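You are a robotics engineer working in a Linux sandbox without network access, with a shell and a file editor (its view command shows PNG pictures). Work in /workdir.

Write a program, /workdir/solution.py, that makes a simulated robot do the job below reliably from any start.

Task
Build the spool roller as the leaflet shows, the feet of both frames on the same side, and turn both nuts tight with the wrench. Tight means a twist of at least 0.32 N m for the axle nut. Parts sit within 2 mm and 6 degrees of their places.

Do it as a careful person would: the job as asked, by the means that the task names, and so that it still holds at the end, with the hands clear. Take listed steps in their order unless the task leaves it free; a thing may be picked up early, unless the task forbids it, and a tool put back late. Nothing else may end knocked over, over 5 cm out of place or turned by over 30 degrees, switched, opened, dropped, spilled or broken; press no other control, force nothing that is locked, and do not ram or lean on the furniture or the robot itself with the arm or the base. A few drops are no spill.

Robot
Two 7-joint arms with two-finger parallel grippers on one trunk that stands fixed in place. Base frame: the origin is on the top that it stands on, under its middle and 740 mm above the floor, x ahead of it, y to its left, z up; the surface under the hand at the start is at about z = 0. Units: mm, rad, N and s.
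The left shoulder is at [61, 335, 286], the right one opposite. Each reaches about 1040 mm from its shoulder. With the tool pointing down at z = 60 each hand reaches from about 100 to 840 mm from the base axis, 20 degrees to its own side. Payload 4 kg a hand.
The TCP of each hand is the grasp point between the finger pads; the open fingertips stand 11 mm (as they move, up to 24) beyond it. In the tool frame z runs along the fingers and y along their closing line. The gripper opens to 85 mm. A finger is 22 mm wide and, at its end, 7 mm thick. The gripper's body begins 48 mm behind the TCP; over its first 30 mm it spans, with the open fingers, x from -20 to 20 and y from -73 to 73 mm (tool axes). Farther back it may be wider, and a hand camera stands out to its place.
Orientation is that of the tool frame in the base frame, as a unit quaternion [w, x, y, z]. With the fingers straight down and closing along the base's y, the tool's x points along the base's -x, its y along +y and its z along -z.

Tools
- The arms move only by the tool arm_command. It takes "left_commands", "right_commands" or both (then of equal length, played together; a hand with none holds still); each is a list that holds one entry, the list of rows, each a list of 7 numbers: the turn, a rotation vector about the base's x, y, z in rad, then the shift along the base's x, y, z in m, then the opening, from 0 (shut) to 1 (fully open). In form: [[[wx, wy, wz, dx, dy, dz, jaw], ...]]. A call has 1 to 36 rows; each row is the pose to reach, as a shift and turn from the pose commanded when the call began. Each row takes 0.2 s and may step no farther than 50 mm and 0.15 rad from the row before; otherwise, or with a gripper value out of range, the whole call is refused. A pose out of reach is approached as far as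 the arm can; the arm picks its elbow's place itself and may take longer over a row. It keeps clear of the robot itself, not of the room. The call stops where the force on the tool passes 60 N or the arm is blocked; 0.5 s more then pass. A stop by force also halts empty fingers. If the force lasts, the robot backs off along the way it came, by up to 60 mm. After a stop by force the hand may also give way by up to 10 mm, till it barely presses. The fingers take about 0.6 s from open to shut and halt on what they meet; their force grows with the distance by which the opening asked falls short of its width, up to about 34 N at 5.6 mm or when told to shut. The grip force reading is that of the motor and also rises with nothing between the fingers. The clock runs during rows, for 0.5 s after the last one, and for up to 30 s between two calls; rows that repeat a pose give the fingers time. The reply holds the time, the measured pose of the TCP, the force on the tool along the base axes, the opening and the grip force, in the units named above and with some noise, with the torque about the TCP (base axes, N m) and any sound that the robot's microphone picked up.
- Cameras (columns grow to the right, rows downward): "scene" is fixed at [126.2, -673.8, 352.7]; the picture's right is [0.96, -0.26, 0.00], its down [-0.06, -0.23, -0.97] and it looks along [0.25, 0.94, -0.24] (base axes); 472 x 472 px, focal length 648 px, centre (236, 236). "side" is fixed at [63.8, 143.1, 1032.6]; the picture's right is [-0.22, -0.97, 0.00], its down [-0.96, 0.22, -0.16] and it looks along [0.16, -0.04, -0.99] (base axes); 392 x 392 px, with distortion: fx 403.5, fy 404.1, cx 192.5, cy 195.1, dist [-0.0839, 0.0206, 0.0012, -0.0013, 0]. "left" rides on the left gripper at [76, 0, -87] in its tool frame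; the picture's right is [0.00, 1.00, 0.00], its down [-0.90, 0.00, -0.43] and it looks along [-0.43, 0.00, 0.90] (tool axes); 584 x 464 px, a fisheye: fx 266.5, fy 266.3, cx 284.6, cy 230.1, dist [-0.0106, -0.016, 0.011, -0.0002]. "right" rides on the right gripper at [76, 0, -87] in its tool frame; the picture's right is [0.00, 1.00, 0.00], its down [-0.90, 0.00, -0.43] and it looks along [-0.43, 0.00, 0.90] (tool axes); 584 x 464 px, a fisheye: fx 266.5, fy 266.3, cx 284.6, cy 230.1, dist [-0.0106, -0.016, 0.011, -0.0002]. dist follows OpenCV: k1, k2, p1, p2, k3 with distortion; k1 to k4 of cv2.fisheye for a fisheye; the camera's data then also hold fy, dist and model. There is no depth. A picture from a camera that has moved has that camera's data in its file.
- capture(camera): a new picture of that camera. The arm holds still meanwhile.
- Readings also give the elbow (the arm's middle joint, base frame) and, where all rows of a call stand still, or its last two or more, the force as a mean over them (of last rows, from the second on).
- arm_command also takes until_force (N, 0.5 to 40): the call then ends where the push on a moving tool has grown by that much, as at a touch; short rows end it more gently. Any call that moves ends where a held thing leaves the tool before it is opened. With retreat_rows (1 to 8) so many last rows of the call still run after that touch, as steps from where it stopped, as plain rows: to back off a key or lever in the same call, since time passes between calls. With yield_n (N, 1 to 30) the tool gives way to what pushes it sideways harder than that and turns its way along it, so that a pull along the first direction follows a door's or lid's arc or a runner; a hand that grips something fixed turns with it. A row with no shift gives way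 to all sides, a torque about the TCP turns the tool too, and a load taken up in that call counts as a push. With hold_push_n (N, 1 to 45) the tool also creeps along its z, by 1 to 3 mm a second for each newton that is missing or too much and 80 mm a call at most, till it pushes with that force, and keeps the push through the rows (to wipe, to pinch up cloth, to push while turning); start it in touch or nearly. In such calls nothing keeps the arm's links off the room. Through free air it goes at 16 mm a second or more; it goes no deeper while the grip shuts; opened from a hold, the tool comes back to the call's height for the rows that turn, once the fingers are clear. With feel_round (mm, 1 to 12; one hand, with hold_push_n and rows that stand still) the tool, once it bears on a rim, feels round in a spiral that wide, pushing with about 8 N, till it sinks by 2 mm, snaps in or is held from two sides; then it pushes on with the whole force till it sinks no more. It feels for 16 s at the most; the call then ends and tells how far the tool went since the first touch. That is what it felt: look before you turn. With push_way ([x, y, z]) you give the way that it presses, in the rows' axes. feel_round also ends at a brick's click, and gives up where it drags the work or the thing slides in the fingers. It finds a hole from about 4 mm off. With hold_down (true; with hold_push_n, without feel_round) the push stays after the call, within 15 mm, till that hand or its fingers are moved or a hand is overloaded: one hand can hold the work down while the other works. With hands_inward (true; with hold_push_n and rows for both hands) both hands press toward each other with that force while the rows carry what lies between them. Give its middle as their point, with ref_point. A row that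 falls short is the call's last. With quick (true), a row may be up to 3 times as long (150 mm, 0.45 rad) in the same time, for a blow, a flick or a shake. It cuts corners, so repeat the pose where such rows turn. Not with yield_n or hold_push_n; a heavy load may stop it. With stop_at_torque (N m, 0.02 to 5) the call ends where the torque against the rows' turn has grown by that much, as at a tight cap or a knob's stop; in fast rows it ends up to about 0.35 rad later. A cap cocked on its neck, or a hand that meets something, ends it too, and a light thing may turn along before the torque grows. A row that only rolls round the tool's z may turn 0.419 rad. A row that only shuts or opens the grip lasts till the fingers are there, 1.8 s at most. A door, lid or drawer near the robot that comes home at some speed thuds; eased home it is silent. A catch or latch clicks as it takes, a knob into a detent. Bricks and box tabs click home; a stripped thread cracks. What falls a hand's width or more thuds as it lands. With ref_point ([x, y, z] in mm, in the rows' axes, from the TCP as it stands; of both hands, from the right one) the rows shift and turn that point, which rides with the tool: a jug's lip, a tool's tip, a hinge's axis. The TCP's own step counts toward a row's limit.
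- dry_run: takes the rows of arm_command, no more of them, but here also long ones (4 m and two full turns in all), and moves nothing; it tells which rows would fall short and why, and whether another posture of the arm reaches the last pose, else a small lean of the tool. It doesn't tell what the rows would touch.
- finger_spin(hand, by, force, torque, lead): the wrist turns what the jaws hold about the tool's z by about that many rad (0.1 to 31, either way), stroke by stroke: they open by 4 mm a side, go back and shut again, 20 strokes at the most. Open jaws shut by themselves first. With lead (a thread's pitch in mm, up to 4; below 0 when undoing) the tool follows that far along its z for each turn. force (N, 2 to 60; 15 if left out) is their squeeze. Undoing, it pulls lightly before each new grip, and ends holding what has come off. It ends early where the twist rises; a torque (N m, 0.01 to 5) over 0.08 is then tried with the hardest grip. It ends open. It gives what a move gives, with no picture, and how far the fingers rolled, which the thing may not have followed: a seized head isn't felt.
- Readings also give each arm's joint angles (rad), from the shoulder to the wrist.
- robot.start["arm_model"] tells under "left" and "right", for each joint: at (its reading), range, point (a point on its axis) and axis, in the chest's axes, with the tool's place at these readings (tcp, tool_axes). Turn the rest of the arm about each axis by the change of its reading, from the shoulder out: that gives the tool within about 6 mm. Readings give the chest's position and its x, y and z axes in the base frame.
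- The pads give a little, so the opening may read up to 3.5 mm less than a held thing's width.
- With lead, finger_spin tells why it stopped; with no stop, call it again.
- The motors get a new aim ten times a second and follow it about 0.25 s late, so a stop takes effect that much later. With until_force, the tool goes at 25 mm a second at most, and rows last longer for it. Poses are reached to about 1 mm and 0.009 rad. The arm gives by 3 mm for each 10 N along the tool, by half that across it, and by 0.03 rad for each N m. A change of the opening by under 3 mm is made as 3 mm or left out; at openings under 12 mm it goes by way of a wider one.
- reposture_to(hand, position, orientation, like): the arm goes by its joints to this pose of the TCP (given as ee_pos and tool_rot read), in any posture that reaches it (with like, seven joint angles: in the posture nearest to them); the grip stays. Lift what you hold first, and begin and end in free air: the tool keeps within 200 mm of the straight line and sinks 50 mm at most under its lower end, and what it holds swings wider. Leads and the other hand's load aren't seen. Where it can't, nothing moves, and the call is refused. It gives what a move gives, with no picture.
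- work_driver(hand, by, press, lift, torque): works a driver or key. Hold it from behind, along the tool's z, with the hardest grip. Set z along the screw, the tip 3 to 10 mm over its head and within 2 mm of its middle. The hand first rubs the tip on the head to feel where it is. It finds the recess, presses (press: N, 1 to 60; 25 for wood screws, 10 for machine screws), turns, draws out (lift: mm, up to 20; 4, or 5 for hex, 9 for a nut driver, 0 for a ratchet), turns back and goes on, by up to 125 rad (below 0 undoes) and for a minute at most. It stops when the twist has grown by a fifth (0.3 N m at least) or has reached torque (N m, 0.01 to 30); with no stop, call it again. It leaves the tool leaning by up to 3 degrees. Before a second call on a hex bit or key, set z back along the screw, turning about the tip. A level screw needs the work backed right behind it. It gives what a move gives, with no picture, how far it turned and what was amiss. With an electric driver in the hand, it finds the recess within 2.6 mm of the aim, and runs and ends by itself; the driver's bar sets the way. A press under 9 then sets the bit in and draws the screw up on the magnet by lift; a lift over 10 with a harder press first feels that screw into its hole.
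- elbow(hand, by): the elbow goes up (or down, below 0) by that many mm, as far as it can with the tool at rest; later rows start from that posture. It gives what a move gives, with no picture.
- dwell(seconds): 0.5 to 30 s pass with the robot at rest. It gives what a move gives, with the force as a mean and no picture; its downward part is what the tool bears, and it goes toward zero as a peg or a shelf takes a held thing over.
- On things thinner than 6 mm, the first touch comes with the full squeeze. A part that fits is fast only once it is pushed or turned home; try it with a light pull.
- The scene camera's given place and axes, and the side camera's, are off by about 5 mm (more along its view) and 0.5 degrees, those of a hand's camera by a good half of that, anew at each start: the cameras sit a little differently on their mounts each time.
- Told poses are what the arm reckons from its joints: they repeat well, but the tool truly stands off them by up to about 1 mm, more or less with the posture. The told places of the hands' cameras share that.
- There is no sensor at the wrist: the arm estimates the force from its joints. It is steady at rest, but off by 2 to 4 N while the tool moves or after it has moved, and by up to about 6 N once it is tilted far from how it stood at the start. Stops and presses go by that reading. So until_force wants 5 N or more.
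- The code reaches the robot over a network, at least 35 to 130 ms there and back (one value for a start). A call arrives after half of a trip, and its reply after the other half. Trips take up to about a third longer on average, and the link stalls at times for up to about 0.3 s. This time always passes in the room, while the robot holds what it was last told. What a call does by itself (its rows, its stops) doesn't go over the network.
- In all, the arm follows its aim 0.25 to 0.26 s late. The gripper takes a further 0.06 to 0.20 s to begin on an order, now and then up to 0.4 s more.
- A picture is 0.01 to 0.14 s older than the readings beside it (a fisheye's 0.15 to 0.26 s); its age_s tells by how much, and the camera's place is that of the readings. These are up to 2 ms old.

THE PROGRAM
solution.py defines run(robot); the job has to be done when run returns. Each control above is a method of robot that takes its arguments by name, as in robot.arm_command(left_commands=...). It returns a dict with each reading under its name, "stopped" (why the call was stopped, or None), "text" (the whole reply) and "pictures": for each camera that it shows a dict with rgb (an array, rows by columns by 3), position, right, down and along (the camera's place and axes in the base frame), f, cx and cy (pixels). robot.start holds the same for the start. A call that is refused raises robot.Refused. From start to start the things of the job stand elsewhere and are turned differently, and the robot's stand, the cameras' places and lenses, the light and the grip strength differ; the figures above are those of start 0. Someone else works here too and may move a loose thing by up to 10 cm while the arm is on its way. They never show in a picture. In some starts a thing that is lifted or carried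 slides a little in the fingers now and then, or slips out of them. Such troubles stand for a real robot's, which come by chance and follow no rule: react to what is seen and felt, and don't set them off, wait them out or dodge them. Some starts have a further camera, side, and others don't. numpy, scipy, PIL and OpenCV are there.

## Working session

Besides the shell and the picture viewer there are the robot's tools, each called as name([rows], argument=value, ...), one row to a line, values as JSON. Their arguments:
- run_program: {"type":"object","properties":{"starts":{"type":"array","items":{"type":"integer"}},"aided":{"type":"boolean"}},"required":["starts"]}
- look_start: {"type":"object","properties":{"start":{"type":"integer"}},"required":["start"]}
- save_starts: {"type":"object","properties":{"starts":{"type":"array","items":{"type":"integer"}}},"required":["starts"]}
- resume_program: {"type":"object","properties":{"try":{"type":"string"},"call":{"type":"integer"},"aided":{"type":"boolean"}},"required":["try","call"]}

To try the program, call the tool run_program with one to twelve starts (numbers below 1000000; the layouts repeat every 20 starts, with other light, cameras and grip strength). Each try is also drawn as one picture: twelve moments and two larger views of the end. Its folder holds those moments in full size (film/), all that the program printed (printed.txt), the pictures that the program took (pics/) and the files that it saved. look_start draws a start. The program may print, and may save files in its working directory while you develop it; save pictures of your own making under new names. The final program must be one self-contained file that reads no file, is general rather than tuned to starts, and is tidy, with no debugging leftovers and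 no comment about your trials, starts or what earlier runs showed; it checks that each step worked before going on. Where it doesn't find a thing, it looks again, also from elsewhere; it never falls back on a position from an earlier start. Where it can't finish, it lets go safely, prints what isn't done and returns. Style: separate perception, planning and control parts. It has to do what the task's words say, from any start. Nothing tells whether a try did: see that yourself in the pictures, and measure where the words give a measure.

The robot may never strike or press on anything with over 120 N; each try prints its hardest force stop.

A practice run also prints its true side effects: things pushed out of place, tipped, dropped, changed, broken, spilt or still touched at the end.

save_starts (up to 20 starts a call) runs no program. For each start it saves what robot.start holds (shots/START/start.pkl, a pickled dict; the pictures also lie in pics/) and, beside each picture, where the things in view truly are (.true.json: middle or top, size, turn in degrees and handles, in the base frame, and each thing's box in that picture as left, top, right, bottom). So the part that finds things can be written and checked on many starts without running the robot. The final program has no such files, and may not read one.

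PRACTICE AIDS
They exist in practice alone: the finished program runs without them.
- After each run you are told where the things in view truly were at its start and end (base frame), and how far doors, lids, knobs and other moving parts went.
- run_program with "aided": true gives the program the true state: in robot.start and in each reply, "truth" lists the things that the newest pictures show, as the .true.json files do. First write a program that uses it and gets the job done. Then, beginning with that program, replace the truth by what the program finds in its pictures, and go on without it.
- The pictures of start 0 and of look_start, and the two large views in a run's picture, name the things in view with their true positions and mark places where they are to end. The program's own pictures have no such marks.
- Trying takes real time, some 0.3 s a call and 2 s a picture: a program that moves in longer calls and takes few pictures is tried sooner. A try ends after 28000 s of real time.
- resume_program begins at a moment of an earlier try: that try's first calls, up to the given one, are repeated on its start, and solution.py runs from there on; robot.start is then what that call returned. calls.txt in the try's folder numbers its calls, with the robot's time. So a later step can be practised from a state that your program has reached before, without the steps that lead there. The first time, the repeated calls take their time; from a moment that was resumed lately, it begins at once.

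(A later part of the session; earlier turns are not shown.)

run_program(starts=[188,189,190,191,192,193,194,195,196,197,198,199])

```text
start 188: the program ran to its end; ended at 1228 s after 628 calls; force stops 0; side effects: none; picture: runs/017_start188/film.png
truly, at the start (base frame, mm): axle spacer middle [218.0, 368.0, 4.0], turned -11.0 degrees; axle spacer middle [284.0, 369.0, 4.0], turned 128.0 degrees; skate bearing middle [240.0, 328.0, 23.0], turned -90.0 degrees; skate bearing middle [240.0, 278.0, 23.0], turned -90.0 degrees; flanged roller middle [401.0, 290.0, 17.0], turned 94.0 degrees; axle spacer middle [202.0, 220.0, 18.0], turned 50.0 degrees; axle spacer middle [182.0, -3.0, 18.0], turned -99.0 degrees; skate bearing middle [240.0, 228.0, 23.0], turned -90.0 degrees; skate bearing middle [240.0, 178.0, 23.0], turned -90.0 degrees; flanged roller middle [310.0, 164.0, 48.0], turned 66.0 degrees; side frame middle [321.0, -140.0, 28.0], turned -90.0 degrees; axle nut middle [255.0, -90.0, 25.0], turned -90.0 degrees; axle nut middle [255.0, -145.0, 25.0], turned -90.0 degrees; roller leaflet middle [504.0, 11.0, 133.0], turned -96.0 degrees; axle frame middle [246.0, 60.0, 70.0], turned -90.0 degrees; roller kit board middle [255.0, 60.0, 13.0], turned -90.0 degrees
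truly, at the end (base frame, mm): skate bearing middle [252.0, 6.0, 96.0], turned -108.0 degrees; skate bearing middle [258.0, 106.0, 96.0], turned -93.0 degrees; flanged roller middle [252.0, 6.0, 65.0], turned 87.0 degrees; skate bearing middle [252.0, 5.0, 33.0], turned -108.0 degrees; skate bearing middle [258.0, 106.0, 33.0], turned -78.0 degrees; flanged roller middle [258.0, 106.0, 65.0], turned 63.0 degrees; side frame middle [246.0, 56.0, 111.0], turned -93.0 degrees; axle nut middle [258.0, 105.0, 120.0], turned 57.0 degrees; axle nut middle [252.0, 6.0, 120.0], turned -168.0 degrees
found14 |rspac h1.2 |rspac h1.0 |rbear h93.7 f-0.0 |rbear h85.7 f0.2 |rroll h-0.9 f-0.1 |rroll*/-30 |rroll h-1.0 f-0.2 |rbear h30.2 f-0.1 |rbear h25.3 f-0.2 |rspac/8 PROBE1.3 n-0.2 |rspac/8 n-0.3 |rside h1.4 |rnut n7.2 spin40 n4.1 spin24S n0.9 |rnut [the nut slipped out of the fingers] n- |rnut n7.4 spin41 n4.3 spin25 n0.9 spin8S n0.7 |lspan TIGHT0.79 TIGHT0.80 The spool roller is built and both nuts are tight. t=1228 wall=5133

start 189: the program ran to its end; ended at 1271 s after 639 calls; force stops 0; side effects: none; picture: runs/017_start189/film.png
truly, at the start (base frame, mm): axle spacer middle [220.0, -85.0, 18.0], turned -20.0 degrees; axle spacer middle [231.0, 34.0, 18.0], turned 124.0 degrees; skate bearing middle [290.0, 178.0, 23.0], turned -90.0 degrees; skate bearing middle [290.0, 128.0, 23.0], turned -90.0 degrees; flanged roller middle [409.0, 72.0, 48.0], turned -112.0 degrees; axle spacer middle [206.0, -28.0, 18.0], turned -133.0 degrees; axle spacer middle [185.0, 204.0, 6.0], turned 110.0 degrees; skate bearing middle [290.0, 78.0, 23.0], turned -90.0 degrees; skate bearing middle [290.0, 28.0, 23.0], turned -90.0 degrees; flanged roller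 middle [410.0, -88.0, 48.0], turned -61.0 degrees; side frame middle [371.0, -290.0, 28.0], turned -90.0 degrees; axle nut middle [305.0, -240.0, 25.0], turned -90.0 degrees; axle nut middle [305.0, -295.0, 25.0], turned -90.0 degrees; roller leaflet middle [579.0, -166.0, 133.0], turned -97.0 degrees; axle frame middle [296.0, -90.0, 70.0], turned -90.0 degrees; roller kit board middle [305.0, -90.0, 13.0], turned -90.0 degrees
truly, at the end (base frame, mm): skate bearing middle [304.0, -140.0, 96.0], turned -121.0 degrees; skate bearing middle [307.0, -40.0, 96.0], turned -107.0 degrees; flanged roller middle [304.0, -140.0, 65.0], turned -129.0 degrees; skate bearing middle [304.0, -140.0, 33.0], turned -106.0 degrees; skate bearing middle [307.0, -40.0, 33.0], turned -122.0 degrees; flanged roller middle [307.0, -40.0, 65.0], turned -62.0 degrees; side frame middle [297.0, -90.0, 111.0], turned -92.0 degrees; axle nut middle [307.0, -40.0, 120.0], turned 58.0 degrees; axle nut middle [304.0, -140.0, 120.0], turned -17.0 degrees
found14 |rspac [the fingers missed the spacer] |rspac h0.4 |rspac/-8 h0.2 |rbear h87.3 f-0.6 |rbear h84.8 f-0.2 |rroll h0.5 f-0.3 |rroll h0.5 f-0.6 |rbear h29.2 f-0.6 |rbear h28.5 f-0.6 |rspac n-0.8 |rspac* |rspac* |rspac n-0.7 |rside h1.9 |lnut HAND2.8 n6.8 spin38 n3.9 spin23S n-0.9 |lnut HAND2.7 n7.1 spin40 n3.8 spin23S n0.7 |lspan TIGHT0.94 TIGHT0.88 The spool roller is built and both nuts are tight. t=1271 wall=5568

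start 190: the program ran to its end; ended at 1269 s after 609 calls; force stops 0; side effects: none; picture: runs/017_start190/film.png
truly, at the start (base frame, mm): axle spacer middle [227.0, -3.0, 18.0], turned 179.0 degrees; axle spacer middle [282.0, 279.0, 7.0], turned -146.0 degrees; skate bearing middle [290.0, 228.0, 23.0], turned -90.0 degrees; skate bearing middle [290.0, 178.0, 23.0], turned -90.0 degrees; flanged roller middle [472.0, 184.0, 18.0], turned -98.0 degrees; axle spacer middle [185.0, 131.0, 4.0], turned -136.0 degrees; axle spacer middle [186.0, 177.0, 4.0], turned 95.0 degrees; skate bearing middle [290.0, 128.0, 23.0], turned -90.0 degrees; skate bearing middle [290.0, 78.0, 23.0], turned -90.0 degrees; flanged roller middle [393.0, -3.0, 48.0], turned -84.0 degrees; side frame middle [371.0, -240.0, 28.0], turned -90.0 degrees; axle nut middle [305.0, -190.0, 25.0], turned -90.0 degrees; axle nut middle [305.0, -245.0, 25.0], turned -90.0 degrees; roller leaflet middle [557.0, -58.0, 133.0], turned -93.0 degrees; spanner middle [237.0, -235.0, 28.0], turned -90.0 degrees; axle frame middle [296.0, -40.0, 70.0], turned -90.0 degrees
truly, at the end (base frame, mm): skate bearing middle [306.0, -89.0, 96.0], turned -121.0 degrees; skate bearing middle [308.0, 11.0, 96.0], turned -106.0 degrees; flanged roller middle [306.0, -89.0, 65.0], turned -133.0 degrees; skate bearing middle [306.0, -89.0, 33.0], turned -107.0 degrees; skate bearing middle [308.0, 11.0, 33.0], turned -106.0 degrees; flanged roller middle [308.0, 12.0, 65.0], turned -70.0 degrees; side frame middle [298.0, -38.0, 111.0], turned -91.0 degrees; axle nut middle [308.0, 11.0, 120.0], turned 44.0 degrees; axle nut middle [306.0, -89.0, 120.0], turned 58.0 degrees
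found14 |rspac h1.1 |rspac h-0.0 |rbear h91.7 f-0.3 |rbear h94.3 f-0.4 |rroll h0.4 f-0.5 |rroll*/-36 |rroll h-0.9 f-0.5 |rbear h26.7 f-0.5 |rbear h27.9 f-0.7 |rspac n-1.0 |rspac* |rspac PROBE1.3 n-0.8 |rside h0.3 |rnut n6.8 spin38 n3.3 spin21S n0.1 |lnut n6.3 spin36 n3.2 spin20S n-0.2 |lspan TIGHT0.79 TIGHT0.85 The spool roller is built and both nuts are tight. t=1269 wall=5267

start 191: the program ran to its end; ended at 1182 s after 581 calls; force stops 0; side effects: none; picture: runs/017_start191/film.png
truly, at the start (base frame, mm): axle spacer middle [233.0, 49.0, 4.0], turned 141.0 degrees; axle spacer middle [637.0, -65.0, 18.0], turned 31.0 degrees; skate bearing middle [272.0, -60.0, 23.0], turned 0.0 degrees; skate bearing middle [322.0, -60.0, 23.0], turned 0.0 degrees; flanged roller middle [417.0, 101.0, 18.0], turned 0.0 degrees; axle spacer middle [233.0, -56.0, 4.0], turned -155.0 degrees; axle spacer middle [592.0, -105.0, 18.0], turned -75.0 degrees; skate bearing middle [372.0, -60.0, 23.0], turned 0.0 degrees; skate bearing middle [422.0, -60.0, 23.0], turned 0.0 degrees; flanged roller middle [627.0, 23.0, 48.0], turned -137.0 degrees; side frame middle [740.0, 21.0, 28.0], turned 0.0 degrees; axle nut middle [690.0, -45.0, 25.0], turned 0.0 degrees; axle nut middle [745.0, -45.0, 25.0], turned 0.0 degrees; roller leaflet middle [582.0, 232.0, 133.0], turned 0.0 degrees; axle frame middle [540.0, -54.0, 70.0], turned 0.0 degrees; roller kit board middle [540.0, -45.0, 13.0], turned 0.0 degrees
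truly, at the end (base frame, mm): axle spacer middle [588.0, -43.0, 104.0], turned 97.0 degrees; skate bearing middle [588.0, -44.0, 96.0], turned -33.0 degrees; skate bearing middle [488.0, -38.0, 96.0], turned -19.0 degrees; flanged roller middle [588.0, -44.0, 65.0], turned 58.0 degrees; axle spacer middle [488.0, -38.0, 104.0], turned 161.0 degrees; skate bearing middle [588.0, -44.0, 33.0], turned -2.0 degrees; skate bearing middle [488.0, -38.0, 33.0], turned -32.0 degrees; flanged roller middle [488.0, -38.0, 65.0], turned -140.0 degrees; side frame middle [537.0, -50.0, 111.0], turned -3.0 degrees; axle nut middle [488.0, -38.0, 120.0], turned 147.0 degrees; axle nut middle [588.0, -44.0, 120.0], turned 132.0 degrees
found14 |rspac h0.9 |rspac h-0.1 |rbear h91.3 f-0.2 |rbear h90.5 f-0.4 |rroll h-0.6 f0.2 |rroll*/-36 |rroll h-0.6 f0.1 |rbear h28.4 f-0.3 |rbear h28.4 f-0.0 |rspac n-0.2 |rspac n-0.4 |rside/24 h-0.2 |rnut*/8 |rnut HAND1.9 n6.8 spin38 n3.5 spin22S n0.2 |rnut*/16 |rnut n7.0 spin39 n3.6 spin22S n0.5 |rspan/8 TIGHT0.80 TIGHT0.76 The spool roller is built and both nuts are tight. t=1182 wall=4735

start 192: the program ran to its end; ended at 1180 s after 593 calls; force stops 0; side effects: none; picture: runs/017_start192/film.png
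truly, at the start (base frame, mm): axle spacer middle [254.0, 352.0, 18.0], turned 12.0 degrees; axle spacer middle [225.0, 161.0, 18.0], turned -148.0 degrees; skate bearing middle [290.0, 328.0, 23.0], turned -90.0 degrees; skate bearing middle [290.0, 278.0, 23.0], turned -90.0 degrees; flanged roller middle [379.0, 281.0, 48.0], turned -73.0 degrees; axle spacer middle [201.0, 242.0, 18.0], turned -19.0 degrees; axle spacer middle [248.0, 82.0, 18.0], turned 41.0 degrees; skate bearing middle [290.0, 228.0, 23.0], turned -90.0 degrees; skate bearing middle [290.0, 178.0, 23.0], turned -90.0 degrees; flanged roller middle [403.0, 59.0, 48.0], turned -175.0 degrees; side frame middle [371.0, -140.0, 28.0], turned -90.0 degrees; axle nut middle [305.0, -90.0, 25.0], turned -90.0 degrees; axle nut middle [305.0, -145.0, 25.0], turned -90.0 degrees; roller leaflet middle [541.0, 9.0, 133.0], turned -89.0 degrees; axle frame middle [296.0, 60.0, 70.0], turned -90.0 degrees; roller kit board middle [305.0, 60.0, 13.0], turned -90.0 degrees
truly, at the end (base frame, mm): skate bearing middle [304.0, 11.0, 96.0], turned -107.0 degrees; skate bearing middle [306.0, 111.0, 96.0], turned -106.0 degrees; flanged roller middle [303.0, 11.0, 65.0], turned -90.0 degrees; skate bearing middle [303.0, 11.0, 33.0], turned -120.0 degrees; skate bearing middle [306.0, 111.0, 33.0], turned -91.0 degrees; flanged roller middle [306.0, 111.0, 65.0], turned -176.0 degrees; side frame middle [296.0, 62.0, 111.0], turned -92.0 degrees; axle nut middle [306.0, 111.0, 120.0], turned 58.0 degrees; axle nut middle [303.0, 11.0, 120.0], turned 43.0 degrees
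found14 |rspac h1.1 |rspac h0.9 |rbear h91.1 f-0.5 |rbear h90.6 f-0.3 |rroll h-1.5 f-0.5 |rroll/8 h-0.8 f-0.4 |rbear h29.0 f-0.5 |rbear/8 h29.0 f-0.3 |rspac PROBE1.3 n-0.6 |rspac/8 PROBE1.3 n-0.5 |rside h-0.1 |rnut n6.6 spin37 n3.3 spin21S n0.2 |rnut n6.4 spin36 n3.3 spin21S n0.1 |lspan TIGHT0.74 TIGHT0.78 The spool roller is built and both nuts are tight. t=1180 wall=5844

start 193: the program ran to its end; ended at 1202 s after 588 calls; force stops 0; side effects: none; picture: runs/017_start193/film.png
truly, at the start (base frame, mm): axle spacer middle [275.0, 240.0, 18.0], turned 150.0 degrees; axle spacer middle [155.0, 63.0, 18.0], turned 168.0 degrees; skate bearing middle [240.0, 228.0, 23.0], turned -90.0 degrees; skate bearing middle [240.0, 178.0, 23.0], turned -90.0 degrees; flanged roller middle [338.0, -1.0, 48.0], turned -18.0 degrees; axle spacer middle [201.0, 36.0, 18.0], turned -101.0 degrees; axle spacer middle [219.0, -186.0, 18.0], turned 96.0 degrees; skate bearing middle [240.0, 128.0, 23.0], turned -90.0 degrees; skate bearing middle [240.0, 78.0, 23.0], turned -90.0 degrees; flanged roller middle [343.0, -66.0, 48.0], turned 120.0 degrees; side frame middle [321.0, -240.0, 28.0], turned -90.0 degrees; axle nut middle [255.0, -190.0, 25.0], turned -90.0 degrees; axle nut middle [255.0, -245.0, 25.0], turned -90.0 degrees; roller leaflet middle [536.0, -119.0, 133.0], turned -90.0 degrees; spanner middle [187.0, -235.0, 28.0], turned -90.0 degrees; axle frame middle [246.0, -40.0, 70.0], turned -90.0 degrees
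truly, at the end (base frame, mm): skate bearing middle [255.0, -90.0, 96.0], turned -121.0 degrees; skate bearing middle [257.0, 10.0, 96.0], turned -121.0 degrees; flanged roller middle [257.0, 10.0, 65.0], turned -35.0 degrees; skate bearing middle [255.0, -90.0, 33.0], turned -136.0 degrees; skate bearing middle [257.0, 10.0, 33.0], turned -122.0 degrees; flanged roller middle [255.0, -90.0, 65.0], turned 119.0 degrees; side frame middle [247.0, -40.0, 111.0], turned -91.0 degrees; axle nut middle [257.0, 10.0, 120.0], turned 59.0 degrees; axle nut middle [255.0, -90.0, 120.0], turned -77.0 degrees
found14 |rspac h0.6 |rspac/-8 h0.6 |rbear h92.9 f-0.0 |rbear h92.1 f-0.1 |rroll h-0.6 f-0.2 |rroll HAND1.7 h-0.7 f-0.3 |rbear h28.5 f-0.2 |rbear h22.3 f-0.3 |rspac n-0.1 |rspac n-0.5 |rside h0.3 |lnut n7.2 spin40 n4.0 spin24S n0.8 |lnut HAND1.7 n7.2 spin40 n3.6 spin22S n0.5 |lspan TIGHT1.29 TIGHT1.01 The spool roller is built and both nuts are tight. t=1202 wall=5753

start 194: the program ran to its end; ended at 1224 s after 618 calls; force stops 0; side effects: none; picture: runs/017_start194/film.png
truly, at the start (base frame, mm): axle spacer middle [410.0, 208.0, 18.0], turned -167.0 degrees; axle spacer middle [244.0, -106.0, 18.0], turned -4.0 degrees; skate bearing middle [290.0, 178.0, 23.0], turned -90.0 degrees; skate bearing middle [290.0, 128.0, 23.0], turned -90.0 degrees; flanged roller middle [399.0, -1.0, 48.0], turned 169.0 degrees; axle spacer middle [226.0, -40.0, 18.0], turned 87.0 degrees; axle spacer middle [210.0, -149.0, 18.0], turned -105.0 degrees; skate bearing middle [290.0, 78.0, 23.0], turned -90.0 degrees; skate bearing middle [290.0, 28.0, 23.0], turned -90.0 degrees; flanged roller middle [385.0, 153.0, 48.0], turned -38.0 degrees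; side frame middle [371.0, -290.0, 28.0], turned -90.0 degrees; axle nut middle [305.0, -240.0, 25.0], turned -90.0 degrees; axle nut middle [305.0, -295.0, 25.0], turned -90.0 degrees; roller leaflet middle [568.0, 5.0, 133.0], turned -89.0 degrees; axle frame middle [296.0, -90.0, 70.0], turned -90.0 degrees; spanner middle [237.0, -285.0, 28.0], turned -90.0 degrees
truly, at the end (base frame, mm): skate bearing middle [305.0, -141.0, 96.0], turned -121.0 degrees; skate bearing middle [307.0, -41.0, 96.0], turned -106.0 degrees; flanged roller middle [308.0, -41.0, 65.0], turned 152.0 degrees; skate bearing middle [305.0, -141.0, 33.0], turned -77.0 degrees; skate bearing middle [307.0, -41.0, 33.0], turned -120.0 degrees; flanged roller middle [305.0, -141.0, 65.0], turned -53.0 degrees; side frame middle [297.0, -90.0, 111.0], turned -91.0 degrees; axle nut middle [307.0, -41.0, 120.0], turned 58.0 degrees; axle nut middle [305.0, -141.0, 120.0], turned -17.0 degrees
found14 |rspac h1.1 |rspac [the spacer slipped out of the fingers] h- h- h- |rspac h0.9 |rbear h92.5 f0.0 |rbear h92.9 f0.1 |rroll h0.1 f0.3 |rroll h-0.2 f0.1 |rbear h23.3 f0.2 |rbear HAND2.3 h21.4 f0.2 |rspac/-8 n0.1 MOVED(8) |rspac [the spacer slipped out of the fingers] n- |rspac n-0.0 |rside h1.6 |lnut n7.5 spin42 n4.0 spin24S n0.9 |lnut n5.5 spin32 n3.8 spin23S n0.3 |lspan TIGHT0.85 TIGHT0.62 The spool roller is built and both nuts are tight. t=1224 wall=5078

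start 195: the program ran to its end; ended at 1229 s after 616 calls; force stops 0; side effects: none; picture: runs/017_start195/film.png
truly, at the start (base frame, mm): axle spacer middle [259.0, 1.0, 18.0], turned 60.0 degrees; axle spacer middle [500.0, -159.0, 6.0], turned 0.0 degrees; skate bearing middle [272.0, -60.0, 23.0], turned 0.0 degrees; skate bearing middle [322.0, -60.0, 23.0], turned 0.0 degrees; flanged roller middle [511.0, 23.0, 48.0], turned -107.0 degrees; axle spacer middle [519.0, -101.0, 18.0], turned 50.0 degrees; axle spacer middle [615.0, -117.0, 18.0], turned 165.0 degrees; skate bearing middle [372.0, -60.0, 23.0], turned 0.0 degrees; skate bearing middle [422.0, -60.0, 23.0], turned 0.0 degrees; flanged roller middle [418.0, 27.0, 48.0], turned 128.0 degrees; side frame middle [740.0, 21.0, 28.0], turned 0.0 degrees; axle nut middle [690.0, -45.0, 25.0], turned 0.0 degrees; axle nut middle [745.0, -45.0, 25.0], turned 0.0 degrees; roller leaflet middle [440.0, 208.0, 133.0], turned -5.0 degrees; axle frame middle [540.0, -54.0, 70.0], turned 0.0 degrees; roller kit board middle [540.0, -45.0, 13.0], turned 0.0 degrees
truly, at the end (base frame, mm): axle spacer middle [588.0, -43.0, 104.0], turned 14.0 degrees; skate bearing middle [588.0, -44.0, 96.0], turned -32.0 degrees; skate bearing middle [488.0, -40.0, 96.0], turned -18.0 degrees; flanged roller middle [488.0, -40.0, 65.0], turned -125.0 degrees; axle spacer middle [489.0, -40.0, 26.0], turned 28.0 degrees; axle spacer middle [588.0, -44.0, 26.0], turned 163.0 degrees; skate bearing middle [588.0, -44.0, 33.0], turned -2.0 degrees; skate bearing middle [488.0, -40.0, 33.0], turned -18.0 degrees; flanged roller middle [588.0, -44.0, 65.0], turned 110.0 degrees; side frame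 middle [538.0, -51.0, 111.0], turned -2.0 degrees; axle nut middle [488.0, -40.0, 120.0], turned -153.0 degrees; axle nut middle [588.0, -44.0, 120.0], turned 133.0 degrees
found14 |rspac PROBE1.3 h0.9 |rspac h0.6 |rbear h90.9 f-1.0 |rbear h86.4 f-0.7 |rroll h-1.6 f-0.8 |rroll h-1.3 f-0.3 |rbear h25.7 f-0.7 |rbear h23.2 f-0.6 |rspac* |rspac n-1.0 |rspac HAND8.5 n-1.0 |rside/24 HAND2.2 h-0.7 |rnut*/8 [the nut slipped out of the fingers] |rnut n6.2 spin35 n3.2 spin20S n0.2 |rnut*/16 |rnut n6.3 spin36 n3.1 spin20S n0.2 |rspan/8 TIGHT1.01 OFF TIGHT0.72 The spool roller is built and both nuts are tight. t=1229 wall=5447

start 196: the program ran to its end; ended at 1211 s after 588 calls; force stops 0; side effects: none; picture: runs/017_start196/film.png
truly, at the start (base frame, mm): axle spacer middle [181.0, -37.0, 18.0], turned -156.0 degrees; axle spacer middle [177.0, -78.0, 18.0], turned 117.0 degrees; skate bearing middle [240.0, 228.0, 23.0], turned -90.0 degrees; skate bearing middle [240.0, 178.0, 23.0], turned -90.0 degrees; flanged roller middle [308.0, -70.0, 48.0], turned -170.0 degrees; axle spacer middle [120.0, 230.0, 4.0], turned -111.0 degrees; axle spacer middle [181.0, -129.0, 18.0], turned -127.0 degrees; skate bearing middle [240.0, 128.0, 23.0], turned -90.0 degrees; skate bearing middle [240.0, 78.0, 23.0], turned -90.0 degrees; flanged roller middle [356.0, 100.0, 48.0], turned 165.0 degrees; side frame middle [321.0, -240.0, 28.0], turned -90.0 degrees; axle nut middle [255.0, -190.0, 25.0], turned -90.0 degrees; axle nut middle [255.0, -245.0, 25.0], turned -90.0 degrees; roller leaflet middle [512.0, -2.0, 133.0], turned -86.0 degrees; spanner middle [187.0, -235.0, 28.0], turned -90.0 degrees; axle frame middle [246.0, -40.0, 70.0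], turned -90.0 degrees
truly, at the end (base frame, mm): axle spacer middle [255.0, 12.0, 26.0], turned -159.0 degrees; axle spacer middle [254.0, -88.0, 26.0], turned 96.0 degrees; skate bearing middle [254.0, -88.0, 96.0], turned -120.0 degrees; skate bearing middle [255.0, 12.0, 96.0], turned -106.0 degrees; flanged roller middle [255.0, 12.0, 65.0], turned 175.0 degrees; axle spacer middle [254.0, -88.0, 104.0], turned -164.0 degrees; axle spacer middle [255.0, 12.0, 104.0], turned -149.0 degrees; skate bearing middle [254.0, -88.0, 33.0], turned -121.0 degrees; skate bearing middle [255.0, 12.0, 33.0], turned -106.0 degrees; flanged roller middle [254.0, -88.0, 65.0], turned 135.0 degrees; side frame middle [245.0, -38.0, 111.0], turned -91.0 degrees; axle nut middle [255.0, 12.0, 120.0], turned 60.0 degrees; axle nut middle [254.0, -88.0, 120.0], turned -16.0 degrees
found14 |rspac HAND1.5 h1.1 |rspac/8 h-0.1 |rbear h93.0 f-0.0 |rbear h92.9 f-0.0 |lroll h-0.8 f-0.0 |lroll h0.2 f0.2 |lbear/-8 h29.6 f-0.1 |rbear h30.1 f-0.4 |rspac/-8 n-0.1 |rspac/-24 HAND2.5 PROBE1.3 n-0.2 |rside h0.7 |lnut n7.6 spin42 n3.8 spin23S n1.1 |lnut HAND2.2 n7.6 spin42 n4.0 spin24S n0.6 |lspan TIGHT0.80 TIGHT0.96 The spool roller is built and both nuts are tight. t=1211 wall=5845

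start 197: the program ran to its end; ended at 1130 s after 564 calls; force stops 0; side effects: none; picture: runs/017_start197/film.png
truly, at the start (base frame, mm): axle spacer middle [230.0, 280.0, 18.0], turned -90.0 degrees; axle spacer middle [206.0, 115.0, 18.0], turned 168.0 degrees; skate bearing middle [290.0, 278.0, 23.0], turned -90.0 degrees; skate bearing middle [290.0, 228.0, 23.0], turned -90.0 degrees; flanged roller middle [402.0, 108.0, 48.0], turned 37.0 degrees; axle spacer middle [200.0, -34.0, 18.0], turned 39.0 degrees; axle spacer middle [247.0, 29.0, 18.0], turned -17.0 degrees; skate bearing middle [290.0, 178.0, 23.0], turned -90.0 degrees; skate bearing middle [290.0, 128.0, 23.0], turned -90.0 degrees; flanged roller middle [368.0, -77.0, 48.0], turned -3.0 degrees; side frame middle [371.0, -190.0, 28.0], turned -90.0 degrees; axle nut middle [305.0, -140.0, 25.0], turned -90.0 degrees; axle nut middle [305.0, -195.0, 25.0], turned -90.0 degrees; roller leaflet middle [550.0, 83.0, 133.0], turned -93.0 degrees; axle frame middle [296.0, 10.0, 70.0], turned -90.0 degrees; roller kit board middle [305.0, 10.0, 13.0], turned -90.0 degrees
truly, at the end (base frame, mm): axle spacer middle [304.0, -41.0, 104.0], turned -122.0 degrees; skate bearing middle [304.0, -41.0, 96.0], turned -122.0 degrees; skate bearing middle [308.0, 59.0, 96.0], turned -107.0 degrees; flanged roller middle [307.0, 59.0, 65.0], turned 21.0 degrees; skate bearing middle [304.0, -41.0, 33.0], turned -125.0 degrees; skate bearing middle [307.0, 59.0, 33.0], turned -92.0 degrees; flanged roller middle [304.0, -41.0, 65.0], turned 10.0 degrees; side frame middle [297.0, 9.0, 111.0], turned -92.0 degrees; axle nut middle [307.0, 59.0, 120.0], turned 42.0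 degrees; axle nut middle [304.0, -41.0, 120.0], turned 42.0 degrees
found14 |rspac h0.9 |rspac h0.9 |rbear h86.3 f-0.8 |rbear h92.4 f-0.6 |rroll h-1.5 f-0.6 |rroll h-1.0 f-0.6 |rbear h26.8 f-0.4 |rbear h27.1 f-0.5 |rspac n-0.7 |rspac n-0.6 |rside h0.6 |rnut n6.6 spin37 n3.4 spin21S n0.2 |rnut n6.5 spin37 n3.3 spin21S n0.4 |lspan TIGHT0.88 TIGHT0.84 The spool roller is built and both nuts are tight. t=1130 wall=4656

start 198: the program ran to its end; ended at 1174 s after 600 calls; force stops 0; side effects: none; picture: runs/017_start198/film.png
truly, at the start (base frame, mm): axle spacer middle [238.0, 170.0, 18.0], turned -47.0 degrees; axle spacer middle [259.0, 320.0, 4.0], turned 173.0 degrees; skate bearing middle [290.0, 278.0, 23.0], turned -90.0 degrees; skate bearing middle [290.0, 228.0, 23.0], turned -90.0 degrees; flanged roller middle [341.0, 190.0, 48.0], turned -125.0 degrees; axle spacer middle [234.0, 124.0, 18.0], turned -158.0 degrees; axle spacer middle [256.0, 206.0, 18.0], turned 90.0 degrees; skate bearing middle [290.0, 178.0, 23.0], turned -90.0 degrees; skate bearing middle [290.0, 128.0, 23.0], turned -90.0 degrees; flanged roller middle [401.0, 49.0, 48.0], turned -122.0 degrees; side frame middle [371.0, -190.0, 28.0], turned -90.0 degrees; axle nut middle [305.0, -140.0, 25.0], turned -90.0 degrees; axle nut middle [305.0, -195.0, 25.0], turned -90.0 degrees; roller leaflet middle [583.0, -6.0, 133.0], turned -86.0 degrees; axle frame middle [296.0, 10.0, 70.0], turned -90.0 degrees; roller kit board middle [305.0, 10.0, 13.0], turned -90.0 degrees
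truly, at the end (base frame, mm): axle spacer middle [303.0, -40.0, 26.0], turned -41.0 degrees; axle spacer middle [303.0, -40.0, 104.0], turned 147.0 degrees; skate bearing middle [303.0, -40.0, 96.0], turned -121.0 degrees; skate bearing middle [305.0, 60.0, 96.0], turned -107.0 degrees; flanged roller middle [303.0, -40.0, 65.0], turned -142.0 degrees; skate bearing middle [303.0, -40.0, 33.0], turned -121.0 degrees; skate bearing middle [306.0, 60.0, 33.0], turned -75.0 degrees; flanged roller middle [306.0, 60.0, 65.0], turned -124.0 degrees; side frame middle [295.0, 10.0, 111.0], turned -92.0 degrees; axle nut middle [306.0, 60.0, 120.0], turned 43.0 degrees; axle nut middle [303.0, -40.0, 120.0], turned 119.0 degrees
found14 |rspac h0.6 |rspac PROBE1.3 h0.0 |rbear h86.8 f-0.3 |rbear h85.4 f-0.1 |rroll h-1.1 f-0.3 |rroll h0.2 f-0.3 |rbear h19.4 f-0.2 |rbear h27.2 f0.1 |rspac n-0.3 |rspac n-0.2 |rside h-0.4 |rnut HAND1.5 n7.0 spin39 n3.6 spin22S n0.6 |rnut [the nut slipped out of the fingers] n- |rnut n7.2 spin40 n3.7 spin23S n0.2 |lspan TIGHT0.96 TIGHT0.98 The spool roller is built and both nuts are tight. t=1174 wall=5410

start 199: the program ran to its end; ended at 1753 s after 973 calls; force stops 0; side effects: none; picture: runs/017_start199/film.png
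truly, at the start (base frame, mm): axle spacer middle [185.0, 249.0, 4.0], turned 171.0 degrees; axle spacer middle [259.0, 134.0, 18.0], turned 87.0 degrees; skate bearing middle [290.0, 278.0, 23.0], turned -90.0 degrees; skate bearing middle [290.0, 228.0, 23.0], turned -90.0 degrees; flanged roller middle [411.0, 93.0, 48.0], turned 0.0 degrees; axle spacer middle [206.0, -6.0, 18.0], turned 40.0 degrees; axle spacer middle [190.0, 99.0, 6.0], turned -90.0 degrees; skate bearing middle [290.0, 178.0, 23.0], turned -90.0 degrees; skate bearing middle [290.0, 128.0, 23.0], turned -90.0 degrees; flanged roller middle [408.0, 191.0, 48.0], turned 175.0 degrees; side frame middle [371.0, -190.0, 28.0], turned -90.0 degrees; axle nut middle [305.0, -140.0, 25.0], turned -90.0 degrees; axle nut middle [305.0, -195.0, 25.0], turned -90.0 degrees; roller leaflet middle [554.0, 7.0, 133.0], turned -89.0 degrees; axle frame middle [296.0, 10.0, 70.0], turned -90.0 degrees; roller kit board middle [305.0, 10.0, 13.0], turned -90.0 degrees
truly, at the end (base frame, mm): axle spacer middle [306.0, -40.0, 104.0], turned 157.0 degrees; axle spacer middle [305.0, 60.0, 26.0], turned 95.0 degrees; skate bearing middle [306.0, -40.0, 96.0], turned -119.0 degrees; skate bearing middle [305.0, 60.0, 96.0], turned 94.0 degrees; flanged roller middle [305.0, 60.0, 65.0], turned 0.0 degrees; axle spacer middle [306.0, -40.0, 26.0], turned 30.0 degrees; axle spacer middle [305.0, 60.0, 104.0], turned -104.0 degrees; skate bearing middle [306.0, -40.0, 33.0], turned -120.0 degrees; skate bearing middle [305.0, 60.0, 33.0], turned -90.0 degrees; flanged roller middle [306.0, -40.0, 65.0], turned 176.0 degrees; side frame middle [296.0, 10.0, 111.0], turned -90.0 degrees; axle nut middle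 [305.0, 60.0, 120.0], turned 65.0 degrees; axle nut middle [375.0, -149.0, 21.0], turned 90.0 degrees
found14 |rspac h0.4 |rspac [the fingers missed the spacer] |rspac h1.1 |rbear h90.8 f-0.1 |rbear h91.4 f-0.3 |rroll h-0.6 f0.1 |rroll h-0.7 f0.1 |rbear [the bearing slipped out of the fingers] h- h- h- |rbear h29.0 f-0.0 |rbear h23.1 f-0.0 |rspac*/8 |rspac n0.1 |rspac n-0.3 |rside h1.3 |rnut n7.2 spin40 n3.8 spin23S n0.7 |rnut [the nut slipped out of the fingers] n- MOVED(None) MOVED(None) MOVED(None) MOVED(None) MOVED(None) MOVED(None) [the nut could not be taken] MOVED(None) MOVED(None) MOVED(None) |rnut* [the fingers missed the nut] MOVED(None) |rnut* [the fingers missed the nut] MOVED(None) MOVED(82) MOVED(None) |rnut [the fingers missed the nut] MOVED(None) MOVED(None) MOVED(None) [the nut could not be taken] MOVED(None) MOVED(None) [found no way to take the nut] Not done: a nut could not be mounted. t=1753 wall=3527
```

```bash
cd /workdir; grep -n "##" runs/017_start199/log.txt | tail -42 | cut -c1-120
```

```text
454: 529.6 ## n0.1
459: 534.1 ## |rspac
480: 565.5 ## n-0.3
485: 569.8 ## |rside
506: 591.4 ## h1.3
511: 595.8 ## |rnut
538: 637.8 ## n7.2
543: 703.2 ## spin40
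551: 719.2 ## n3.8
556: 789.3 ## spin23S
563: 800.4 ## n0.7
568: 805.1 ## |rnut
575: 816.4 ## [the nut slipped out of the fingers]
583: 825.9 ## n-
627: 890.4 ## MOVED(None)
655: 930.6 ## MOVED(None)
683: 971.3 ## MOVED(None)
711:1011.6 ## MOVED(None)
739:1051.6 ## MOVED(None)
764:1089.7 ## MOVED(None)
765:1089.7 ## [the nut could not be taken]
813:1163.2 ## MOVED(None)
838:1199.4 ## MOVED(None)
867:1244.3 ## MOVED(None)
892:1282.1 ## |rnut*
898:1289.9 ## [the fingers missed the nut]
921:1322.4 ## MOVED(None)
949:1364.1 ## |rnut*
955:1372.2 ## [the fingers missed the nut]
1012:1463.7 ## MOVED(None)
1043:1509.5 ## MOVED(82)
1050:1521.4 ## MOVED(None)
1063:1543.6 ## |rnut
1069:1551.9 ## [the fingers missed the nut]
1085:1575.6 ## MOVED(None)
1107:1610.1 ## MOVED(None)
1130:1645.3 ## MOVED(None)
1131:1645.3 ## [the nut could not be taken]
1170:1704.1 ## MOVED(None)
1194:1736.5 ## MOVED(None)
1199:1743.4 ## [found no way to take the nut]
1204:1745.9 ## Not done: a nut could not be mounted.
```

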